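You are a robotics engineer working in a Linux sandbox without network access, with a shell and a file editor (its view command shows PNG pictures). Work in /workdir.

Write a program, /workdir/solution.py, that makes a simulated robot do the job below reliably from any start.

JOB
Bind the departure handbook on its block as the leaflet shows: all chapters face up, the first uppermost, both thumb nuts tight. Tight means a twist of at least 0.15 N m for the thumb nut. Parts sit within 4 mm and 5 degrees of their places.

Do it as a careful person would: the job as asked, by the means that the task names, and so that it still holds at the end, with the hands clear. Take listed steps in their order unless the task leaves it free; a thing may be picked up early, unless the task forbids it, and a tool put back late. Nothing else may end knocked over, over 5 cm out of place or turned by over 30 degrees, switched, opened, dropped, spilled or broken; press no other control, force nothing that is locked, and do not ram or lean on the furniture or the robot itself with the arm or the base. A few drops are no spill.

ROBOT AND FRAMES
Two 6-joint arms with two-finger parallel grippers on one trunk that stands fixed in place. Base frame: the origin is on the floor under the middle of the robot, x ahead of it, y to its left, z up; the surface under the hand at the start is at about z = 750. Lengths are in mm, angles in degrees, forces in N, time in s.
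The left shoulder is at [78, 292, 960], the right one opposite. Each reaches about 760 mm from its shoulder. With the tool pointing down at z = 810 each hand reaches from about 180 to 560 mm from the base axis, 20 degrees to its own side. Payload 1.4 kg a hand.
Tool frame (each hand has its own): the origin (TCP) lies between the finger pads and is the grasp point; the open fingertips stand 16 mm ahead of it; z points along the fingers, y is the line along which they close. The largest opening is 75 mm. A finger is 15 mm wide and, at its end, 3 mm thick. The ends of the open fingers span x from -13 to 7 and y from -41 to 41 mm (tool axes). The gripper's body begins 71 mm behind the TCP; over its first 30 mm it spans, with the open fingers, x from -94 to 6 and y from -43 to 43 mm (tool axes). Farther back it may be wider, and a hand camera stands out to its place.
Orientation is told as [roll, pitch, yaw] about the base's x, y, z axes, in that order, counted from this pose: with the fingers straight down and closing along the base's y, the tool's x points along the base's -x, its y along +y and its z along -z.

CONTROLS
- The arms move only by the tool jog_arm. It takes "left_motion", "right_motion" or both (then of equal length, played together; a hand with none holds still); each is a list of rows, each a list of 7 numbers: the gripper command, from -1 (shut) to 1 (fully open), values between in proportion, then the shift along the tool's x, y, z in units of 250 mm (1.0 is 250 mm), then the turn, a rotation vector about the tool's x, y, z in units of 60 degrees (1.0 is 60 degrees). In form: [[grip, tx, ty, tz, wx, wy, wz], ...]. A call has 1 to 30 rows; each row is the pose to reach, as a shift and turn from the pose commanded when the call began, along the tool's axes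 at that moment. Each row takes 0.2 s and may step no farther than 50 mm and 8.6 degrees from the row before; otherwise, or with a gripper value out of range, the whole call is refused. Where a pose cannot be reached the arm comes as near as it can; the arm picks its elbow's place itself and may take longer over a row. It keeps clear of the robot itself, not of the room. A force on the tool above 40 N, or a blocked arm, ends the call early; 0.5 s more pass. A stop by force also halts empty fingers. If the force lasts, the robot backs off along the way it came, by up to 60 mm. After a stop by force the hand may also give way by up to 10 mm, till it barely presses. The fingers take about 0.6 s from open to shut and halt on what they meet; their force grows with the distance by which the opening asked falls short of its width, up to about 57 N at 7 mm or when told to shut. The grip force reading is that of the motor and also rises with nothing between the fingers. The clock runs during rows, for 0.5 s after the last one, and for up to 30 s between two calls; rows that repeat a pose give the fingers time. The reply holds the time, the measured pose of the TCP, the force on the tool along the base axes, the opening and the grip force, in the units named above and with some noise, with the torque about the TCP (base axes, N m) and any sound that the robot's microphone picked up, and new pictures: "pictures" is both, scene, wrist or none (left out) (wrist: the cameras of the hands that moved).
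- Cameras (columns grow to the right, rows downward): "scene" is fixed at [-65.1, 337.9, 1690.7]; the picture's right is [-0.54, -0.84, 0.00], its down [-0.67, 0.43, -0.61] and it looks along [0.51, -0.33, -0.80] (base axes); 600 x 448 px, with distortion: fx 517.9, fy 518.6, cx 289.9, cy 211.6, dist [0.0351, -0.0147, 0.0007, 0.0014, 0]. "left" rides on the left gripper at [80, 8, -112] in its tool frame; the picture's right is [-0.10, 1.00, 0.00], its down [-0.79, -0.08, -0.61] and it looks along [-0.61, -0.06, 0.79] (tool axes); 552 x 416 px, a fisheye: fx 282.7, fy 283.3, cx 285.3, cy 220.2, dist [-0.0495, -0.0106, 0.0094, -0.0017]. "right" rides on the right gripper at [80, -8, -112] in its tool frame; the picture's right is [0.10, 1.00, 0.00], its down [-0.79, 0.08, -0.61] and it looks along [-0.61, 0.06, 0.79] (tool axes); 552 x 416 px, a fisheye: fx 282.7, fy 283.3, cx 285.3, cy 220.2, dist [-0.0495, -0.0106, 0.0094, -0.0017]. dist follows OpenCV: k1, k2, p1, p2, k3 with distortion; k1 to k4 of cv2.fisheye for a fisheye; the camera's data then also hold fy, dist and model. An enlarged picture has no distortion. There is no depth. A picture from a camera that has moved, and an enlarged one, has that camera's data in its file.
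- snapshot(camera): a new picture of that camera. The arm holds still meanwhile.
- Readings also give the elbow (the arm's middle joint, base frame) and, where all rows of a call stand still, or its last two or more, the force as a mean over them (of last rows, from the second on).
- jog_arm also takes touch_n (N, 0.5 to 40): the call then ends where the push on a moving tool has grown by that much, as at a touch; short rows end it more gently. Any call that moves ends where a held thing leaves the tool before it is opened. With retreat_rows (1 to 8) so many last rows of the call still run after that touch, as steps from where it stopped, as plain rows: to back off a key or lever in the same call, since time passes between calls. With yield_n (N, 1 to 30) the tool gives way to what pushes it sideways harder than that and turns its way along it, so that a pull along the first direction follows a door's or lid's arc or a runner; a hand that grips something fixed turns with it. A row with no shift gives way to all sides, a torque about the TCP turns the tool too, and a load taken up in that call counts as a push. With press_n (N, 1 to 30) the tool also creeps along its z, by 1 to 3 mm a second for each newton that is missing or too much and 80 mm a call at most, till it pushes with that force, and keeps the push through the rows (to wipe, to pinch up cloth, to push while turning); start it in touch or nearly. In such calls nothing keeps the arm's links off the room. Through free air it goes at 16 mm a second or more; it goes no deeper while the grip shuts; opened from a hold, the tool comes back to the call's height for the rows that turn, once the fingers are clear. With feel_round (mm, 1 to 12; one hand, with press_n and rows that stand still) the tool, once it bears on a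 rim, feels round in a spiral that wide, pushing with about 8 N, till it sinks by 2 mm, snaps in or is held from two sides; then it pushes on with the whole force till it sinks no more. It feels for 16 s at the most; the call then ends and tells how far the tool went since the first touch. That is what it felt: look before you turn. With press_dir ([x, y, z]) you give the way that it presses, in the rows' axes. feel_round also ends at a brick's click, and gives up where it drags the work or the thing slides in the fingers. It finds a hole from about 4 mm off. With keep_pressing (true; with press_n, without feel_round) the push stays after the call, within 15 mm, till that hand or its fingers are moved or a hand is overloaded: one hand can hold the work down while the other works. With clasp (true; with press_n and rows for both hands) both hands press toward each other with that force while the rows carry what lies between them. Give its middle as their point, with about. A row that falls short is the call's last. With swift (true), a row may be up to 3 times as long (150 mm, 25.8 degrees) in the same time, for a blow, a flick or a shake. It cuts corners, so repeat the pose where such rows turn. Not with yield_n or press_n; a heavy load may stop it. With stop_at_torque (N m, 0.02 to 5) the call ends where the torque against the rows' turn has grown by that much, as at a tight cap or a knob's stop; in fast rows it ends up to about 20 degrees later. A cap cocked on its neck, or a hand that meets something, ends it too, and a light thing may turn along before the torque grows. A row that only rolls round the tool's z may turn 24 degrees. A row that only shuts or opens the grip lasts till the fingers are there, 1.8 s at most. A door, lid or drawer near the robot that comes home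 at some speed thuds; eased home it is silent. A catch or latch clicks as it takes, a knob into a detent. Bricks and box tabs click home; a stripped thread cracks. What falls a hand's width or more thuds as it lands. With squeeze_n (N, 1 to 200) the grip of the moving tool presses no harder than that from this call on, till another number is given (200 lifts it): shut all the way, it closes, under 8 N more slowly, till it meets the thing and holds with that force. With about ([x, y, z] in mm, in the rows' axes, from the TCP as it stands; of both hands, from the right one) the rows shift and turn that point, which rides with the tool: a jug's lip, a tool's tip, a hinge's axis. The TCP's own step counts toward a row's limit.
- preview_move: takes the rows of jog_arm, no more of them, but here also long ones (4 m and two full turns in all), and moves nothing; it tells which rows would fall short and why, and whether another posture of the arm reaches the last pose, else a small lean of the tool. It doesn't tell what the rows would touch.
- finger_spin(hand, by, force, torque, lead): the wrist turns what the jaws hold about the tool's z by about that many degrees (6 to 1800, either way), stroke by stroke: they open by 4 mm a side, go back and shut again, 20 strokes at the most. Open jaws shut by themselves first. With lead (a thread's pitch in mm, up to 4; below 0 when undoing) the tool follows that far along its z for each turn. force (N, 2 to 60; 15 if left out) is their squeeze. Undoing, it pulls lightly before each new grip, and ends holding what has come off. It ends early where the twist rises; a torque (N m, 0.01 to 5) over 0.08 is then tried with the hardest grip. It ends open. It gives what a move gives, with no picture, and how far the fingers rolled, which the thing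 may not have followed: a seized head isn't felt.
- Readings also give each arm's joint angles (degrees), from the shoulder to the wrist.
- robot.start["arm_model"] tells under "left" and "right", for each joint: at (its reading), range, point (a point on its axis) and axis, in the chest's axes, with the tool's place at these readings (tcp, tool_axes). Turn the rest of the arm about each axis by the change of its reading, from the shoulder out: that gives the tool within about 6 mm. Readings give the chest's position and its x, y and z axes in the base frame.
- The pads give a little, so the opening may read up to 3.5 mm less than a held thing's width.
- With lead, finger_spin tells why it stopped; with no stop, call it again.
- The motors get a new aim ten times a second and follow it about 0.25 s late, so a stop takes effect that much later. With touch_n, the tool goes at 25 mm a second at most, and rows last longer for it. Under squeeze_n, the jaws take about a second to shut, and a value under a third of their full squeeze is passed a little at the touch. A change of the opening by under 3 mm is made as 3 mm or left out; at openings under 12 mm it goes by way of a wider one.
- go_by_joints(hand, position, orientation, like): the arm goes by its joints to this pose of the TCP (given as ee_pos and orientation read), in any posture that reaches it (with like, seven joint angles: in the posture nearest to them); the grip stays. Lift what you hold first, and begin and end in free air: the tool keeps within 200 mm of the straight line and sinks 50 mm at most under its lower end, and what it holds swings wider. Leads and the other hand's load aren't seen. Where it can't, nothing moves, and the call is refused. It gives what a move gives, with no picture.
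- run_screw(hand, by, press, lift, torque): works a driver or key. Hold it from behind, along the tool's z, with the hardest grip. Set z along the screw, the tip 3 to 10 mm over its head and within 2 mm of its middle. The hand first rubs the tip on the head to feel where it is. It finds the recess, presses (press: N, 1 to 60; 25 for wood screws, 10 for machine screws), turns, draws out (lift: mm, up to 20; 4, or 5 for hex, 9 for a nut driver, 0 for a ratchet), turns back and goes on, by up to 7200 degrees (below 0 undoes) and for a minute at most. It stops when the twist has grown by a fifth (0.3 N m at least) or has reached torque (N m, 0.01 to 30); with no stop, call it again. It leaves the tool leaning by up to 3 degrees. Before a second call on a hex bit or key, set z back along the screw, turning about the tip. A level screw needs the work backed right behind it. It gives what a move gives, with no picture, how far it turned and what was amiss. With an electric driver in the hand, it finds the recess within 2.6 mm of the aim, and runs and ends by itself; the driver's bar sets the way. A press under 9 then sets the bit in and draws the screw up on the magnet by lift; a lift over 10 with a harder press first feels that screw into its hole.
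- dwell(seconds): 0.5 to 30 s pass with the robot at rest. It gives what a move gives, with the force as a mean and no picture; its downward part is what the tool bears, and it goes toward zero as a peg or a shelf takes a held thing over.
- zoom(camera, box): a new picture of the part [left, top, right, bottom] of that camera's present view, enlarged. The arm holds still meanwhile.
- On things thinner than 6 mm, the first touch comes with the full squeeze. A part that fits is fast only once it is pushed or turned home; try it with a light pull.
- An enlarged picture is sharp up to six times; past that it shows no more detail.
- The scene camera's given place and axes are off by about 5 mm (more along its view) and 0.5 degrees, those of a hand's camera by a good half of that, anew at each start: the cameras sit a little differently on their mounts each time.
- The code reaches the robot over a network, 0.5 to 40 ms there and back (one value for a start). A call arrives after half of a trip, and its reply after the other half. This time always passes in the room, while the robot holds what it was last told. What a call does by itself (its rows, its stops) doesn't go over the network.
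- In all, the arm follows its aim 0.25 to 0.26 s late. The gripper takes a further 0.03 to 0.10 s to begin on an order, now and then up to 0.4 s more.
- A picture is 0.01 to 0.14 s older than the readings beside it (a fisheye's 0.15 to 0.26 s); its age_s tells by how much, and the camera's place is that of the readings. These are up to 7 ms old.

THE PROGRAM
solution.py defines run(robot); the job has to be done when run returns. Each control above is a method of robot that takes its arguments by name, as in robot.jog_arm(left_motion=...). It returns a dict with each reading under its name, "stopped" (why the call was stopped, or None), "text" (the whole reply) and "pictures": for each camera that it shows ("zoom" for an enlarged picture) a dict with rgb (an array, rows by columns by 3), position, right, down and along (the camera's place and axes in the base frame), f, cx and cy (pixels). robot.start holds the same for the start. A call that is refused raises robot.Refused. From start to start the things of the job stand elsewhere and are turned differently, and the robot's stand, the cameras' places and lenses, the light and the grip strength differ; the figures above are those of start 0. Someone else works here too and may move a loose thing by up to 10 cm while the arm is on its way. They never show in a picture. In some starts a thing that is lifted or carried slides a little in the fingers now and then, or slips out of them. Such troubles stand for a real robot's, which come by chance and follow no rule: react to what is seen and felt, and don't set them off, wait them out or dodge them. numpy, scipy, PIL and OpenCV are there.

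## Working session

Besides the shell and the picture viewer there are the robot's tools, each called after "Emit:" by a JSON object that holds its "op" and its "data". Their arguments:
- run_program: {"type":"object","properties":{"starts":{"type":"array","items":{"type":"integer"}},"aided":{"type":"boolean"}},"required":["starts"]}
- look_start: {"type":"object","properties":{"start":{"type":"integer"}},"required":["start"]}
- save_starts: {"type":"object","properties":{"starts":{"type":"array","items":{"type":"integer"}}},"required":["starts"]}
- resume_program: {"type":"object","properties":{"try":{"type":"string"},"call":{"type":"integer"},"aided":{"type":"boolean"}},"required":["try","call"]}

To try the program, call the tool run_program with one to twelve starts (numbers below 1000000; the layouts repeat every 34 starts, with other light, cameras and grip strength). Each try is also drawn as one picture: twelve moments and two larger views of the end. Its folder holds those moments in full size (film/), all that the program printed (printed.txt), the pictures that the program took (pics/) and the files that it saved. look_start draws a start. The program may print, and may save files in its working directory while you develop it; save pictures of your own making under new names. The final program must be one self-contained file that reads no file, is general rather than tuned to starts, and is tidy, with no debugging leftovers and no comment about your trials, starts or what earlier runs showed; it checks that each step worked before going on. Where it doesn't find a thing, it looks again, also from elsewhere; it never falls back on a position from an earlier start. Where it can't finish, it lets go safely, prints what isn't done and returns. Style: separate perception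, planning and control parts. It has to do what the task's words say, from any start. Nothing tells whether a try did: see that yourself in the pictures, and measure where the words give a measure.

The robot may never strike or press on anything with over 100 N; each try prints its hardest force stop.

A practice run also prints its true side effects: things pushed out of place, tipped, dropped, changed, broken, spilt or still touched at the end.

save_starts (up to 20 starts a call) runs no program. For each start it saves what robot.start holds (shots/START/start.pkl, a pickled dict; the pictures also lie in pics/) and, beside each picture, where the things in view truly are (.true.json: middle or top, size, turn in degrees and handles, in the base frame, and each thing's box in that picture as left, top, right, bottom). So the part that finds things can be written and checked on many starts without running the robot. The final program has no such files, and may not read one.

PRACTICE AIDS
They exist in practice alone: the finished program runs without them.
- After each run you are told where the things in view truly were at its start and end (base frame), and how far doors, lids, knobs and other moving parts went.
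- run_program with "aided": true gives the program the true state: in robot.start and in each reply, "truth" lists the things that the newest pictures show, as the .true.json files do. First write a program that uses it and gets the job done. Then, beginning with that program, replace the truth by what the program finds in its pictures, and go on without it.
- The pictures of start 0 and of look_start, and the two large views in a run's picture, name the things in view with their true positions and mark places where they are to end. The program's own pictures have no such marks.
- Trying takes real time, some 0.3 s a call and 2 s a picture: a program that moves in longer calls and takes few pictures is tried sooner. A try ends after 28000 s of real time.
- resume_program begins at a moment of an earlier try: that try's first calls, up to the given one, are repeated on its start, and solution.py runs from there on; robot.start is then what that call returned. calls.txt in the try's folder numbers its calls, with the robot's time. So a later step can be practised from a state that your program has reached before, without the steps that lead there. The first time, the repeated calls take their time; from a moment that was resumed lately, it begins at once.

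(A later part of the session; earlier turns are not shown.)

Emit:
{"op": "run_program", "data": {"starts": [312,316,318,320,323,326,328,331,332,333,335,337]}}

```text
start 312: the program ran to its end; ended at 1148 s after 670 calls; force stops 0; side effects: none; picture: runs/055_start312/film.png
truly, at the start (base frame, mm): daily life chapter middle [492.0, -398.0, 835.0], turned 129.0 degrees; enrolment chapter middle [498.0, -278.0, 835.0], turned 118.0 degrees; insurance chapter middle [489.0, -458.0, 835.0], turned 104.0 degrees; bank chapter middle [495.0, -338.0, 835.0], turned 87.0 degrees; housing chapter middle [499.0, -248.0, 835.0], turned 71.0 degrees; flight chapter middle [491.0, -428.0, 835.0], turned 57.0 degrees; visa chapter middle [496.0, -308.0, 835.0], turned 46.0 degrees; front cover middle [493.0, -368.0, 830.0], turned 87.0 degrees; clamping strip middle [487.0, 230.0, 772.0], turned -89.0 degrees; thumb nut middle [401.0, 270.0, 765.0], turned -116.0 degrees; thumb nut middle [571.0, 310.0, 765.0], turned -131.0 degrees; fastener board middle [487.0, 255.0, 760.0], turned -89.0 degrees; back cover middle [458.0, 69.0, 835.0], turned -90.0 degrees; binding block middle [458.0, 70.0, 782.0], turned -90.0 degrees; chapter sorter middle [494.0, -354.0, 778.0], turned -93.0 degrees
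truly, at the end (base frame, mm): daily life chapter middle [457.0, 64.0, 815.0], turned -91.0 degrees; enrolment chapter middle [457.0, 64.0, 819.0], turned -91.0 degrees; insurance chapter middle [457.0, 64.0, 823.0], turned -91.0 degrees; bank chapter middle [456.0, 64.0, 827.0], turned -91.0 degrees; housing chapter middle [457.0, 64.0, 831.0], turned -91.0 degrees; flight chapter middle [456.0, 64.0, 835.0], turned -91.0 degrees; visa chapter middle [456.0, 64.0, 839.0], turned -91.0 degrees; front cover middle [456.0, 69.0, 842.0], turned -91.0 degrees; clamping strip middle [459.0, 131.0, 846.0], turned -90.0 degrees; thumb nut middle [419.0, 131.0, 855.0], turned 131.0 degrees; thumb nut middle [499.0, 131.0, 855.0], turned 97.0 degrees; back cover middle [458.0, 69.0, 835.0], turned -90.0 degrees; binding block middle [458.0, 70.0, 782.0], turned -90.0 degrees; chapter sorter middle [494.0, -354.0, 778.0], turned -93.0 degrees; fastener board middle [487.0, 255.0, 760.0], turned -89.0 degrees
The handbook is bound.

start 316: the program ran to its end; ended at 1293 s after 765 calls; force stops 0; side effects: none; picture: runs/055_start316/film.png
truly, at the start (base frame, mm): daily life chapter middle [445.0, -386.0, 835.0], turned 122.0 degrees; enrolment chapter middle [465.0, -268.0, 835.0], turned 111.0 degrees; insurance chapter middle [435.0, -445.0, 835.0], turned 97.0 degrees; bank chapter middle [455.0, -327.0, 835.0], turned 80.0 degrees; housing chapter middle [470.0, -238.0, 835.0], turned 64.0 degrees; flight chapter middle [440.0, -416.0, 835.0], turned 50.0 degrees; visa chapter middle [460.0, -297.0, 835.0], turned 39.0 degrees; front cover middle [450.0, -356.0, 830.0], turned 80.0 degrees; clamping strip middle [460.0, 245.0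, 772.0], turned -96.0 degrees; thumb nut middle [546.0, 297.0, 765.0], turned 21.0 degrees; thumb nut middle [403.0, 330.0, 765.0], turned -24.0 degrees; back cover middle [458.0, 69.0, 835.0], turned -90.0 degrees; binding block middle [458.0, 70.0, 782.0], turned -90.0 degrees; chapter sorter middle [452.0, -342.0, 778.0], turned -100.0 degrees; fastener board middle [463.0, 269.0, 760.0], turned -96.0 degrees
truly, at the end (base frame, mm): daily life chapter middle [456.0, 63.0, 815.0], turned -91.0 degrees; enrolment chapter middle [455.0, 64.0, 819.0], turned -91.0 degrees; insurance chapter middle [455.0, 64.0, 823.0], turned -91.0 degrees; bank chapter middle [456.0, 64.0, 827.0], turned -91.0 degrees; housing chapter middle [455.0, 64.0, 831.0], turned -91.0 degrees; flight chapter middle [456.0, 64.0, 835.0], turned -91.0 degrees; visa chapter middle [455.0, 64.0, 839.0], turned -91.0 degrees; front cover middle [455.0, 69.0, 842.0], turned -91.0 degrees; clamping strip middle [458.0, 131.0, 846.0], turned -90.0 degrees; thumb nut middle [417.0, 131.0, 855.0], turned -79.0 degrees; thumb nut middle [497.0, 131.0, 855.0], turned -152.0 degrees; back cover middle [457.0, 69.0, 835.0], turned -90.0 degrees; binding block middle [458.0, 70.0, 782.0], turned -90.0 degrees; chapter sorter middle [452.0, -342.0, 778.0], turned -100.0 degrees; fastener board middle [463.0, 269.0, 760.0], turned -96.0 degrees
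The handbook is bound.

start 318: the program ran to its end; ended at 1130 s after 668 calls; force stops 0; side effects: none; picture: runs/055_start318/film.png
truly, at the start (base frame, mm): daily life chapter middle [423.0, -239.0, 835.0], turned 138.0 degrees; enrolment chapter middle [410.0, -120.0, 835.0], turned 127.0 degrees; insurance chapter middle [429.0, -299.0, 835.0], turned 113.0 degrees; bank chapter middle [416.0, -180.0, 835.0], turned 96.0 degrees; housing chapter middle [406.0, -90.0, 835.0], turned 80.0 degrees; flight chapter middle [426.0, -269.0, 835.0], turned 66.0 degrees; visa chapter middle [413.0, -150.0, 835.0], turned 55.0 degrees; front cover middle [420.0, -210.0, 830.0], turned 96.0 degrees; clamping strip middle [445.0, 393.0, 772.0], turned -100.0 degrees; thumb nut middle [379.0, 465.0, 765.0], turned 90.0 degrees; thumb nut middle [468.0, 467.0, 765.0], turned -50.0 degrees; back cover middle [408.0, 219.0, 835.0], turned -90.0 degrees; binding block middle [408.0, 220.0, 782.0], turned -90.0 degrees; chapter sorter middle [418.0, -195.0, 778.0], turned -84.0 degrees; fastener board middle [449.0, 417.0, 760.0], turned -100.0 degrees
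truly, at the end (base frame, mm): daily life chapter middle [406.0, 214.0, 815.0], turned -91.0 degrees; enrolment chapter middle [406.0, 214.0, 819.0], turned -91.0 degrees; insurance chapter middle [406.0, 214.0, 823.0], turned -91.0 degrees; bank chapter middle [406.0, 214.0, 827.0], turned -91.0 degrees; housing chapter middle [406.0, 214.0, 831.0], turned -91.0 degrees; flight chapter middle [406.0, 214.0, 835.0], turned -91.0 degrees; visa chapter middle [406.0, 214.0, 839.0], turned -91.0 degrees; front cover middle [406.0, 220.0, 842.0], turned -91.0 degrees; clamping strip middle [408.0, 282.0, 846.0], turned -91.0 degrees; thumb nut middle [448.0, 281.0, 855.0], turned -26.0 degrees; thumb nut middle [368.0, 282.0, 855.0], turned -118.0 degrees; back cover middle [408.0, 219.0, 835.0], turned -90.0 degrees; binding block middle [408.0, 220.0, 782.0], turned -90.0 degrees; chapter sorter middle [418.0, -195.0, 778.0], turned -84.0 degrees; fastener board middle [450.0, 417.0, 760.0], turned -100.0 degrees
The handbook is bound.

start 320: the program ran to its end; ended at 1252 s after 739 calls; force stops 0; side effects: none; picture: runs/055_start320/film.png
truly, at the start (base frame, mm): daily life chapter middle [478.0, -245.0, 835.0], turned 132.0 degrees; enrolment chapter middle [478.0, -125.0, 835.0], turned 121.0 degrees; insurance chapter middle [478.0, -305.0, 835.0], turned 107.0 degrees; bank chapter middle [478.0, -185.0, 835.0], turned 90.0 degrees; housing chapter middle [478.0, -95.0, 835.0], turned 73.0 degrees; flight chapter middle [478.0, -275.0, 835.0], turned 59.0 degrees; visa chapter middle [478.0, -155.0, 835.0], turned 48.0 degrees; front cover middle [478.0, -215.0, 830.0], turned 90.0 degrees; clamping strip middle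 [440.0, 395.0, 772.0], turned -89.0 degrees; thumb nut middle [516.0, 469.0, 765.0], turned 3.0 degrees; thumb nut middle [555.0, 341.0, 757.0], turned 131.0 degrees; back cover middle [458.0, 219.0, 835.0], turned -90.0 degrees; binding block middle [458.0, 220.0, 782.0], turned -90.0 degrees; chapter sorter middle [478.0, -200.0, 778.0], turned -90.0 degrees; fastener board middle [439.0, 420.0, 760.0], turned -89.0 degrees
truly, at the end (base frame, mm): daily life chapter middle [456.0, 214.0, 815.0], turned -91.0 degrees; enrolment chapter middle [456.0, 214.0, 819.0], turned -91.0 degrees; insurance chapter middle [457.0, 214.0, 823.0], turned -91.0 degrees; bank chapter middle [456.0, 214.0, 827.0], turned -91.0 degrees; housing chapter middle [456.0, 213.0, 831.0], turned -91.0 degrees; flight chapter middle [457.0, 214.0, 835.0], turned -90.0 degrees; visa chapter middle [456.0, 213.0, 839.0], turned -91.0 degrees; front cover middle [456.0, 219.0, 842.0], turned -91.0 degrees; clamping strip middle [458.0, 281.0, 846.0], turned -90.0 degrees; thumb nut middle [418.0, 281.0, 855.0], turned -42.0 degrees; thumb nut middle [498.0, 280.0, 855.0], turned -32.0 degrees; back cover middle [458.0, 219.0, 835.0], turned -90.0 degrees; binding block middle [458.0, 220.0, 782.0], turned -90.0 degrees; chapter sorter middle [478.0, -200.0, 778.0], turned -90.0 degrees; fastener board middle [439.0, 418.0, 760.0], turned -90.0 degrees
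The handbook is bound.

start 323: the program ran to its end; ended at 1245 s after 741 calls; force stops 0; side effects: none; picture: runs/055_start323/film.png
truly, at the start (base frame, mm): daily life chapter middle [458.0, -198.0, 835.0], turned 137.0 degrees; enrolment chapter middle [446.0, -78.0, 835.0], turned 126.0 degrees; insurance chapter middle [463.0, -257.0, 835.0], turned 112.0 degrees; bank chapter middle [452.0, -138.0, 835.0], turned 96.0 degrees; housing chapter middle [443.0, -48.0, 835.0], turned 79.0 degrees; flight chapter middle [461.0, -228.0, 835.0], turned 65.0 degrees; visa chapter middle [449.0, -108.0, 835.0], turned 54.0 degrees; front cover middle [455.0, -168.0, 830.0], turned 96.0 degrees; clamping strip middle [394.0, 450.0, 772.0], turned -81.0 degrees; thumb nut middle [327.0, 517.0, 765.0], turned 141.0 degrees; thumb nut middle [410.0, 391.0, 757.0], turned 56.0 degrees; chapter sorter middle [453.0, -153.0, 778.0], turned -84.0 degrees; back cover middle [408.0, 269.0, 835.0], turned -90.0 degrees; binding block middle [408.0, 270.0, 782.0], turned -90.0 degrees; fastener board middle [390.0, 475.0, 760.0], turned -81.0 degrees
truly, at the end (base frame, mm): daily life chapter middle [406.0, 264.0, 815.0], turned -91.0 degrees; enrolment chapter middle [406.0, 264.0, 819.0], turned -91.0 degrees; insurance chapter middle [407.0, 264.0, 823.0], turned -91.0 degrees; bank chapter middle [406.0, 264.0, 827.0], turned -91.0 degrees; housing chapter middle [407.0, 264.0, 831.0], turned -91.0 degrees; flight chapter middle [406.0, 263.0, 835.0], turned -91.0 degrees; visa chapter middle [407.0, 264.0, 839.0], turned -90.0 degrees; front cover middle [406.0, 269.0, 842.0], turned -92.0 degrees; clamping strip middle [408.0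, 331.0, 846.0], turned -91.0 degrees; thumb nut middle [448.0, 331.0, 855.0], turned 67.0 degrees; thumb nut middle [368.0, 331.0, 855.0], turned -31.0 degrees; back cover middle [408.0, 269.0, 835.0], turned -90.0 degrees; binding block middle [408.0, 270.0, 782.0], turned -90.0 degrees; chapter sorter middle [453.0, -153.0, 778.0], turned -84.0 degrees; fastener board middle [390.0, 475.0, 760.0], turned -81.0 degrees
Could not put on the enrolment chapter at try 1: the right arm was stopped: stopped in row 6 (right hand): the held thing left the tool; the commanded pose is now the measured one
Could not put on the bank chapter at try 1: the right arm was stopped: stopped in row 6 (right hand): the held thing left the tool; the commanded pose is now the measured one
Could not screw on the near thumb nut at try 1: the thumb nut is not where it was seen
The handbook is bound.

start 326: the program ran to its end; ended at 1262 s after 720 calls; force stops 0; side effects: none; picture: runs/055_start326/film.png
truly, at the start (base frame, mm): daily life chapter middle [457.0, -195.0, 835.0], turned 135.0 degrees; enrolment chapter middle [449.0, -76.0, 835.0], turned 124.0 degrees; insurance chapter middle [461.0, -255.0, 835.0], turned 110.0 degrees; bank chapter middle [453.0, -135.0, 835.0], turned 94.0 degrees; housing chapter middle [447.0, -46.0, 835.0], turned 77.0 degrees; flight chapter middle [459.0, -225.0, 835.0], turned 63.0 degrees; visa chapter middle [451.0, -106.0, 835.0], turned 52.0 degrees; front cover middle [455.0, -165.0, 830.0], turned 94.0 degrees; clamping strip middle [438.0, 408.0, 772.0], turned -91.0 degrees; thumb nut middle [389.0, 474.0, 765.0], turned -57.0 degrees; thumb nut middle [484.0, 495.0, 762.0], turned 107.0 degrees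; chapter sorter middle [454.0, -151.0, 778.0], turned -86.0 degrees; back cover middle [458.0, 269.0, 835.0], turned -90.0 degrees; binding block middle [458.0, 270.0, 782.0], turned -90.0 degrees; fastener board middle [439.0, 433.0, 760.0], turned -91.0 degrees
truly, at the end (base frame, mm): daily life chapter middle [456.0, 264.0, 815.0], turned -91.0 degrees; enrolment chapter middle [457.0, 264.0, 819.0], turned -91.0 degrees; insurance chapter middle [457.0, 264.0, 823.0], turned -91.0 degrees; bank chapter middle [457.0, 264.0, 827.0], turned -91.0 degrees; housing chapter middle [457.0, 264.0, 831.0], turned -91.0 degrees; flight chapter middle [457.0, 264.0, 835.0], turned -91.0 degrees; visa chapter middle [456.0, 264.0, 839.0], turned -91.0 degrees; front cover middle [456.0, 269.0, 842.0], turned -92.0 degrees; clamping strip middle [459.0, 332.0, 846.0], turned -91.0 degrees; thumb nut middle [419.0, 331.0, 855.0], turned -100.0 degrees; thumb nut middle [499.0, 331.0, 855.0], turned 2.0 degrees; back cover middle [458.0, 269.0, 835.0], turned -90.0 degrees; binding block middle [458.0, 270.0, 782.0], turned -90.0 degrees; fastener board middle [439.0, 433.0, 760.0], turned -91.0 degrees; chapter sorter middle [454.0, -151.0, 778.0], turned -86.0 degrees
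The handbook is bound.

start 328: the program ran to its end; ended at 1273 s after 731 calls; force stops 0; side effects: none; picture: runs/055_start328/film.png
truly, at the start (base frame, mm): daily life chapter middle [437.0, -293.0, 835.0], turned 132.0 degrees; enrolment chapter middle [436.0, -173.0, 835.0], turned 121.0 degrees; insurance chapter middle [438.0, -353.0, 835.0], turned 107.0 degrees; bank chapter middle [436.0, -233.0, 835.0], turned 91.0 degrees; housing chapter middle [435.0, -143.0, 835.0], turned 74.0 degrees; flight chapter middle [437.0, -323.0, 835.0], turned 60.0 degrees; visa chapter middle [436.0, -203.0, 835.0], turned 49.0 degrees; front cover middle [437.0, -263.0, 830.0], turned 91.0 degrees; clamping strip middle [453.0, 324.0, 772.0], turned -93.0 degrees; thumb nut middle [353.0, 427.0, 757.0], turned 63.0 degrees; thumb nut middle [435.0, 391.0, 765.0], turned 105.0 degrees; back cover middle [458.0, 169.0, 835.0], turned -90.0 degrees; binding block middle [458.0, 170.0, 782.0], turned -90.0 degrees; chapter sorter middle [436.0, -249.0, 778.0], turned -89.0 degrees; fastener board middle [455.0, 349.0, 760.0], turned -93.0 degrees
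truly, at the end (base frame, mm): daily life chapter middle [456.0, 164.0, 815.0], turned -91.0 degrees; enrolment chapter middle [457.0, 164.0, 819.0], turned -91.0 degrees; insurance chapter middle [457.0, 164.0, 823.0], turned -91.0 degrees; bank chapter middle [456.0, 164.0, 827.0], turned -91.0 degrees; housing chapter middle [457.0, 164.0, 831.0], turned -91.0 degrees; flight chapter middle [457.0, 164.0, 835.0], turned -91.0 degrees; visa chapter middle [457.0, 163.0, 839.0], turned -91.0 degrees; front cover middle [457.0, 169.0, 842.0], turned -91.0 degrees; clamping strip middle [459.0, 232.0, 846.0], turned -91.0 degrees; thumb nut middle [499.0, 231.0, 855.0], turned -53.0 degrees; thumb nut middle [419.0, 231.0, 855.0], turned 49.0 degrees; back cover middle [458.0, 169.0, 835.0], turned -91.0 degrees; binding block middle [458.0, 170.0, 782.0], turned -90.0 degrees; chapter sorter middle [436.0, -249.0, 778.0], turned -89.0 degrees; fastener board middle [455.0, 349.0, 760.0], turned -93.0 degrees
The handbook is bound.

start 331: the program ran to its end; ended at 1302 s after 760 calls; force stops 0; side effects: none; picture: runs/055_start331/film.png
truly, at the start (base frame, mm): daily life chapter middle [463.0, -336.0, 835.0], turned 146.0 degrees; enrolment chapter middle [434.0, -219.0, 835.0], turned 135.0 degrees; insurance chapter middle [478.0, -394.0, 835.0], turned 121.0 degrees; bank chapter middle [448.0, -278.0, 835.0], turned 104.0 degrees; housing chapter middle [426.0, -190.0, 835.0], turned 88.0 degrees; flight chapter middle [471.0, -365.0, 835.0], turned 74.0 degrees; visa chapter middle [441.0, -249.0, 835.0], turned 63.0 degrees; front cover middle [456.0, -307.0, 830.0], turned 104.0 degrees; clamping strip middle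 [444.0, 295.0, 772.0], turned -100.0 degrees; thumb nut middle [483.0, 364.0, 765.0], turned -169.0 degrees; thumb nut middle [572.0, 362.0, 757.0], turned -114.0 degrees; back cover middle [458.0, 119.0, 835.0], turned -90.0 degrees; binding block middle [458.0, 120.0, 782.0], turned -90.0 degrees; chapter sorter middle [452.0, -293.0, 778.0], turned -76.0 degrees; fastener board middle [449.0, 320.0, 760.0], turned -100.0 degrees
truly, at the end (base frame, mm): daily life chapter middle [455.0, 113.0, 815.0], turned -91.0 degrees; enrolment chapter middle [455.0, 113.0, 819.0], turned -91.0 degrees; insurance chapter middle [455.0, 113.0, 823.0], turned -91.0 degrees; bank chapter middle [455.0, 113.0, 827.0], turned -91.0 degrees; housing chapter middle [455.0, 113.0, 831.0], turned -91.0 degrees; flight chapter middle [456.0, 114.0, 835.0], turned -90.0 degrees; visa chapter middle [455.0, 113.0, 839.0], turned -91.0 degrees; front cover middle [457.0, 119.0, 842.0], turned -91.0 degrees; clamping strip middle [456.0, 180.0, 846.0], turned -90.0 degrees; thumb nut middle [417.0, 180.0, 855.0], turned 122.0 degrees; thumb nut middle [497.0, 180.0, 855.0], turned 143.0 degrees; back cover middle [457.0, 118.0, 835.0], turned -90.0 degrees; binding block middle [458.0, 120.0, 782.0], turned -90.0 degrees; chapter sorter middle [452.0, -293.0, 778.0], turned -76.0 degrees; fastener board middle [448.0, 320.0, 760.0], turned -100.0 degrees
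The handbook is bound.

start 332: the program ran to its end; ended at 1270 s after 750 calls; force stops 0; side effects: none; picture: runs/055_start332/film.png
truly, at the start (base frame, mm): daily life chapter middle [466.0, -238.0, 835.0], turned 138.0 degrees; enrolment chapter middle [454.0, -119.0, 835.0], turned 127.0 degrees; insurance chapter middle [473.0, -298.0, 835.0], turned 113.0 degrees; bank chapter middle [460.0, -179.0, 835.0], turned 96.0 degrees; housing chapter middle [451.0, -89.0, 835.0], turned 79.0 degrees; flight chapter middle [470.0, -268.0, 835.0], turned 65.0 degrees; visa chapter middle [457.0, -149.0, 835.0], turned 54.0 degrees; front cover middle [463.0, -209.0, 830.0], turned 96.0 degrees; clamping strip middle [465.0, 429.0, 772.0], turned -107.0 degrees; thumb nut middle [498.0, 340.0, 757.0], turned -127.0 degrees; thumb nut middle [548.0, 457.0, 765.0], turned 74.0 degrees; back cover middle [458.0, 219.0, 835.0], turned -90.0 degrees; binding block middle [458.0, 220.0, 782.0], turned -90.0 degrees; chapter sorter middle [462.0, -194.0, 778.0], turned -84.0 degrees; fastener board middle [472.0, 453.0, 760.0], turned -107.0 degrees
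truly, at the end (base frame, mm): daily life chapter middle [457.0, 213.0, 815.0], turned -91.0 degrees; enrolment chapter middle [456.0, 214.0, 819.0], turned -91.0 degrees; insurance chapter middle [457.0, 214.0, 823.0], turned -91.0 degrees; bank chapter middle [457.0, 214.0, 827.0], turned -91.0 degrees; housing chapter middle [456.0, 214.0, 831.0], turned -91.0 degrees; flight chapter middle [456.0, 214.0, 835.0], turned -91.0 degrees; visa chapter middle [456.0, 214.0, 839.0], turned -92.0 degrees; front cover middle [456.0, 219.0, 842.0], turned -92.0 degrees; clamping strip middle [459.0, 281.0, 846.0], turned -91.0 degrees; thumb nut middle [419.0, 281.0, 855.0], turned 155.0 degrees; thumb nut middle [499.0, 280.0, 855.0], turned -36.0 degrees; back cover middle [458.0, 219.0, 835.0], turned -91.0 degrees; binding block middle [458.0, 220.0, 782.0], turned -90.0 degrees; chapter sorter middle [462.0, -194.0, 778.0], turned -84.0 degrees; fastener board middle [472.0, 453.0, 760.0], turned -107.0 degrees
Could not screw on the far thumb nut at try 1: the thumb nut is not where it was seen
The handbook is bound.

start 333: the program ran to its end; ended at 1175 s after 689 calls; force stops 0; side effects: none; picture: runs/055_start333/film.png
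truly, at the start (base frame, mm): daily life chapter middle [416.0, -336.0, 835.0], turned 136.0 degrees; enrolment chapter middle [407.0, -217.0, 835.0], turned 125.0 degrees; insurance chapter middle [421.0, -396.0, 835.0], turned 111.0 degrees; bank chapter middle [412.0, -276.0, 835.0], turned 95.0 degrees; housing chapter middle [404.0, -187.0, 835.0], turned 78.0 degrees; flight chapter middle [419.0, -366.0, 835.0], turned 64.0 degrees; visa chapter middle [409.0, -246.0, 835.0], turned 53.0 degrees; front cover middle [414.0, -306.0, 830.0], turned 95.0 degrees; clamping strip middle [395.0, 304.0, 772.0], turned -92.0 degrees; thumb nut middle [346.0, 340.0, 765.0], turned 178.0 degrees; thumb nut middle [320.0, 243.0, 757.0], turned 98.0 degrees; fastener board middle [396.0, 329.0, 760.0], turned -92.0 degrees; back cover middle [408.0, 119.0, 835.0], turned -90.0 degrees; binding block middle [408.0, 120.0, 782.0], turned -90.0 degrees; chapter sorter middle [413.0, -292.0, 778.0], turned -85.0 degrees
truly, at the end (base frame, mm): daily life chapter middle [406.0, 114.0, 815.0], turned -91.0 degrees; enrolment chapter middle [406.0, 113.0, 819.0], turned -91.0 degrees; insurance chapter middle [406.0, 113.0, 823.0], turned -91.0 degrees; bank chapter middle [406.0, 114.0, 827.0], turned -91.0 degrees; housing chapter middle [406.0, 114.0, 831.0], turned -91.0 degrees; flight chapter middle [407.0, 114.0, 835.0], turned -91.0 degrees; visa chapter middle [406.0, 114.0, 839.0], turned -91.0 degrees; front cover middle [406.0, 119.0, 842.0], turned -92.0 degrees; clamping strip middle [409.0, 181.0, 846.0], turned -91.0 degrees; thumb nut middle [368.0, 181.0, 855.0], turned 105.0 degrees; thumb nut middle [448.0, 180.0, 855.0], turned -24.0 degrees;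 back cover middle [408.0, 119.0, 835.0], turned -91.0 degrees; binding block middle [408.0, 120.0, 782.0], turned -90.0 degrees; chapter sorter middle [413.0, -292.0, 778.0], turned -85.0 degrees; fastener board middle [396.0, 329.0, 760.0], turned -92.0 degrees
The handbook is bound.

start 335: the program ran to its end; ended at 1182 s after 685 calls; force stops 0; side effects: none; picture: runs/055_start335/film.png
truly, at the start (base frame, mm): daily life chapter middle [508.0, -291.0, 835.0], turned 151.0 degrees; enrolment chapter middle [468.0, -178.0, 835.0], turned 140.0 degrees; insurance chapter middle [528.0, -348.0, 835.0], turned 126.0 degrees; bank chapter middle [488.0, -235.0, 835.0], turned 109.0 degrees; housing chapter middle [458.0, -150.0, 835.0], turned 93.0 degrees; flight chapter middle [518.0, -319.0, 835.0], turned 79.0 degrees; visa chapter middle [478.0, -206.0, 835.0], turned 68.0 degrees; front cover middle [498.0, -263.0, 830.0], turned 109.0 degrees; clamping strip middle [448.0, 350.0, 772.0], turned -84.0 degrees; thumb nut middle [568.0, 291.0, 757.0], turned 171.0 degrees; thumb nut middle [419.0, 424.0, 765.0], turned -119.0 degrees; back cover middle [458.0, 169.0, 835.0], turned -90.0 degrees; binding block middle [458.0, 170.0, 782.0], turned -90.0 degrees; chapter sorter middle [493.0, -249.0, 778.0], turned -71.0 degrees; fastener board middle [446.0, 375.0, 760.0], turned -84.0 degrees
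truly, at the end (base frame, mm): daily life chapter middle [456.0, 164.0, 815.0], turned -91.0 degrees; enrolment chapter middle [456.0, 164.0, 819.0], turned -91.0 degrees; insurance chapter middle [457.0, 164.0, 823.0], turned -91.0 degrees; bank chapter middle [456.0, 164.0, 827.0], turned -91.0 degrees; housing chapter middle [456.0, 164.0, 831.0], turned -91.0 degrees; flight chapter middle [456.0, 164.0, 835.0], turned -91.0 degrees; visa chapter middle [457.0, 164.0, 839.0], turned -90.0 degrees; front cover middle [456.0, 169.0, 842.0], turned -91.0 degrees; clamping strip middle [457.0, 231.0, 846.0], turned -91.0 degrees; thumb nut middle [498.0, 231.0, 855.0], turned 33.0 degrees; thumb nut middle [418.0, 231.0, 855.0], turned 180.0 degrees; back cover middle [458.0, 169.0, 835.0], turned -90.0 degrees; binding block middle [458.0, 170.0, 782.0], turned -90.0 degrees; chapter sorter middle [493.0, -249.0, 778.0], turned -71.0 degrees; fastener board middle [445.0, 375.0, 760.0], turned -84.0 degrees
The handbook is bound.

start 337: the program ran to its end; ended at 1349 s after 782 calls; force stops 0; side effects: none; picture: runs/055_start337/film.png
truly, at the start (base frame, mm): daily life chapter middle [519.0, -244.0, 835.0], turned 131.0 degrees; enrolment chapter middle [520.0, -124.0, 835.0], turned 120.0 degrees; insurance chapter middle [519.0, -304.0, 835.0], turned 106.0 degrees; bank chapter middle [520.0, -184.0, 835.0], turned 90.0 degrees; housing chapter middle [520.0, -94.0, 835.0], turned 73.0 degrees; flight chapter middle [519.0, -274.0, 835.0], turned 59.0 degrees; visa chapter middle [520.0, -154.0, 835.0], turned 48.0 degrees; front cover middle [519.0, -214.0, 830.0], turned 90.0 degrees; clamping strip middle [502.0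, 432.0, 772.0], turned -73.0 degrees; thumb nut middle [471.0, 342.0, 757.0], turned -113.0 degrees; thumb nut middle [424.0, 342.0, 757.0], turned 12.0 degrees; back cover middle [508.0, 219.0, 835.0], turned -90.0 degrees; binding block middle [508.0, 220.0, 782.0], turned -90.0 degrees; chapter sorter middle [519.0, -199.0, 778.0], turned -90.0 degrees; fastener board middle [495.0, 455.0, 760.0], turned -73.0 degrees
truly, at the end (base frame, mm): daily life chapter middle [506.0, 213.0, 815.0], turned -91.0 degrees; enrolment chapter middle [506.0, 213.0, 819.0], turned -91.0 degrees; insurance chapter middle [506.0, 213.0, 823.0], turned -91.0 degrees; bank chapter middle [506.0, 214.0, 827.0], turned -91.0 degrees; housing chapter middle [506.0, 213.0, 831.0], turned -91.0 degrees; flight chapter middle [506.0, 214.0, 835.0], turned -90.0 degrees; visa chapter middle [506.0, 213.0, 839.0], turned -91.0 degrees; front cover middle [506.0, 218.0, 842.0], turned -91.0 degrees; clamping strip middle [508.0, 280.0, 846.0], turned -90.0 degrees; thumb nut middle [467.0, 280.0, 855.0], turned 115.0 degrees; thumb nut middle [547.0, 280.0, 855.0], turned -144.0 degrees; back cover middle [507.0, 218.0, 835.0], turned -90.0 degrees; binding block middle [508.0, 220.0, 782.0], turned -90.0 degrees; chapter sorter middle [519.0, -199.0, 778.0], turned -90.0 degrees; fastener board middle [495.0, 455.0, 760.0], turned -73.0 degrees
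The handbook is bound.
```

```bash
cd /workdir; ls runs/055_start323/film | tr '\n' ' '; python3 - <<'E'
import glob,cv2,numpy as np
ims=[]
for d in sorted(glob.glob('runs/055_*')):
    f=sorted(glob.glob(d+'/pics/*left*.png'))[-1]
    im=cv2.resize(cv2.imread(f),(414,312),interpolation=cv2.INTER_AREA)
    cv2.putText(im,d[-3:],(5,22),0,0.8,(0,255,255),2);ims.append(im)
cv2.imwrite('out/a.png',np.vstack([np.hstack(ims[i:i+4]) for i in (0,4,8)]))
E
cmp solution.py out/final_055.py && echo unchanged; grep -il "thud\|crack" runs/055_*/printed.txt runs/055_*/calls.txt
```

```text
00_0s.png 01_33s.png 02_85s.png 03_132s.png 04_193s.png 05_304s.png 06_418s.png 07_639s.png 08_748s.png 09_877s.png 10_1081s.png 11_1245s.png unchanged
```

View /workdir/out/a.png

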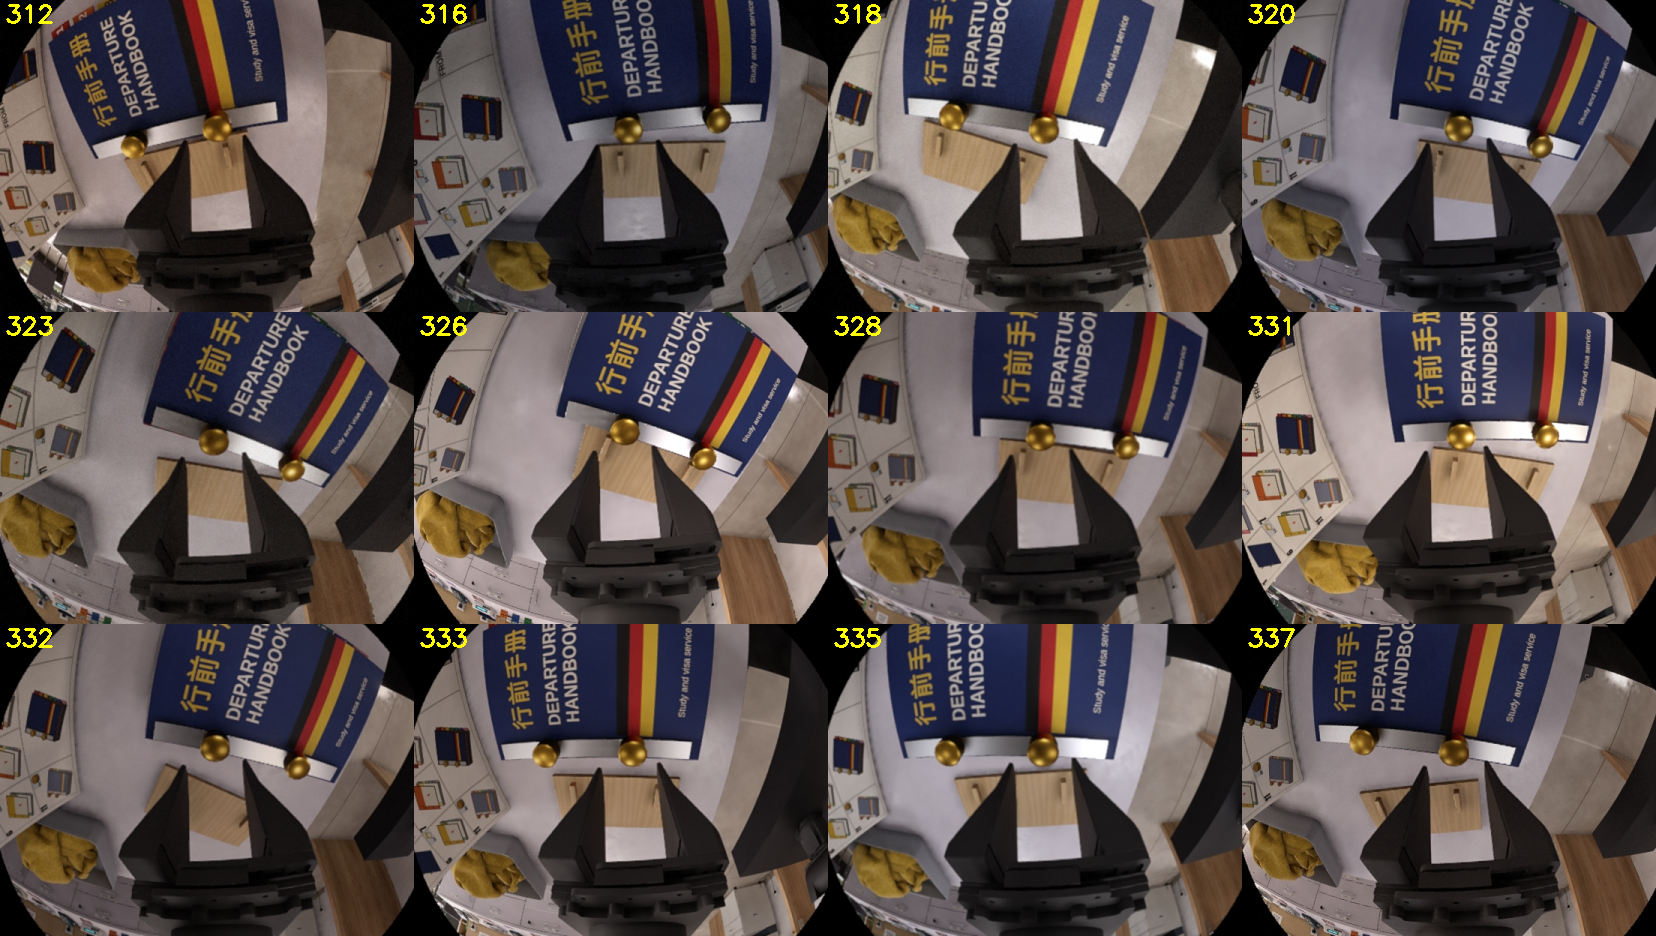

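View /workdir/runs/055_start323/film.png

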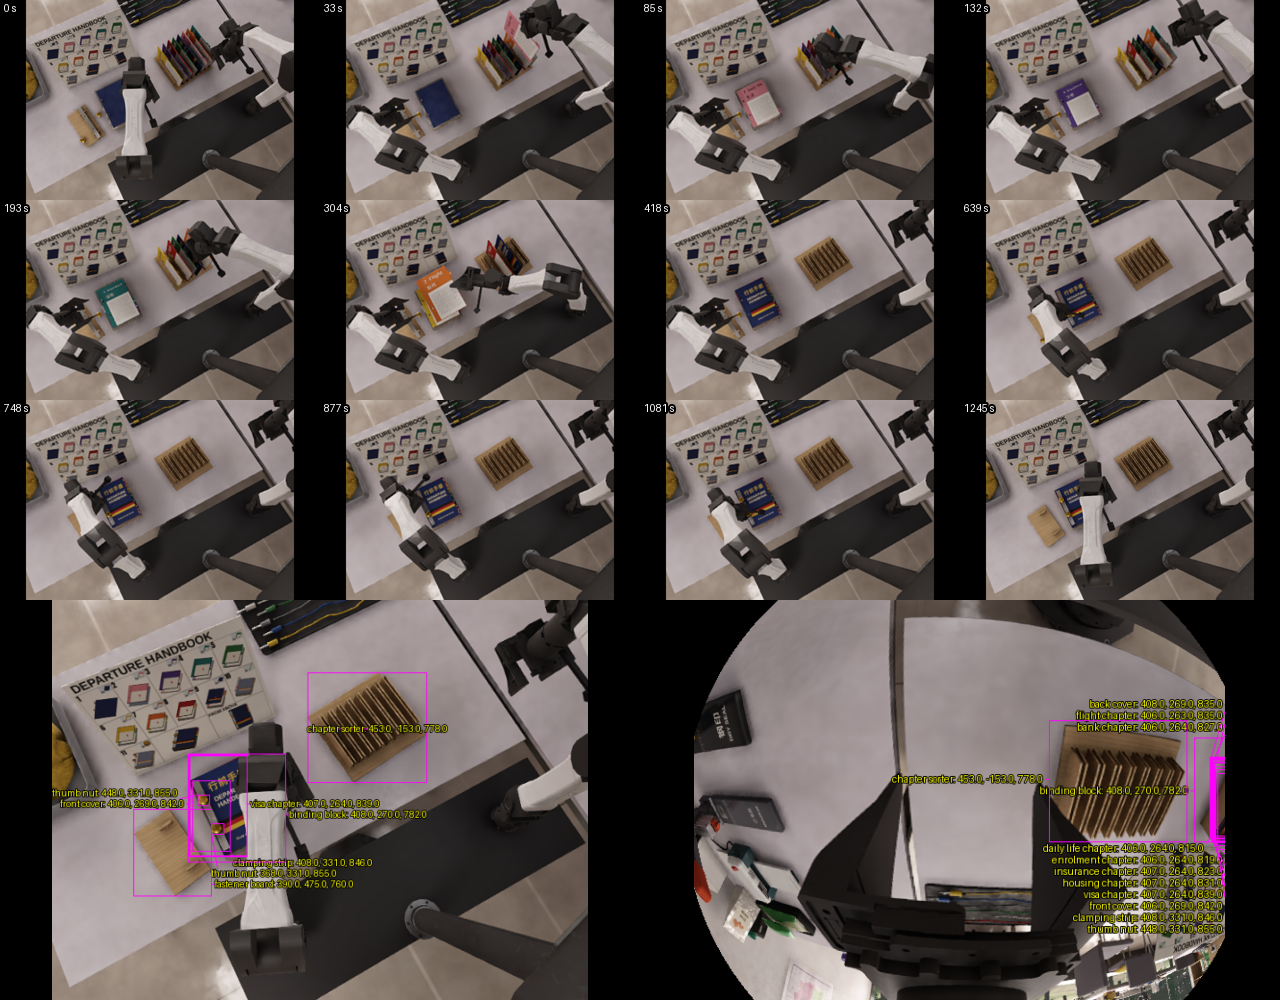

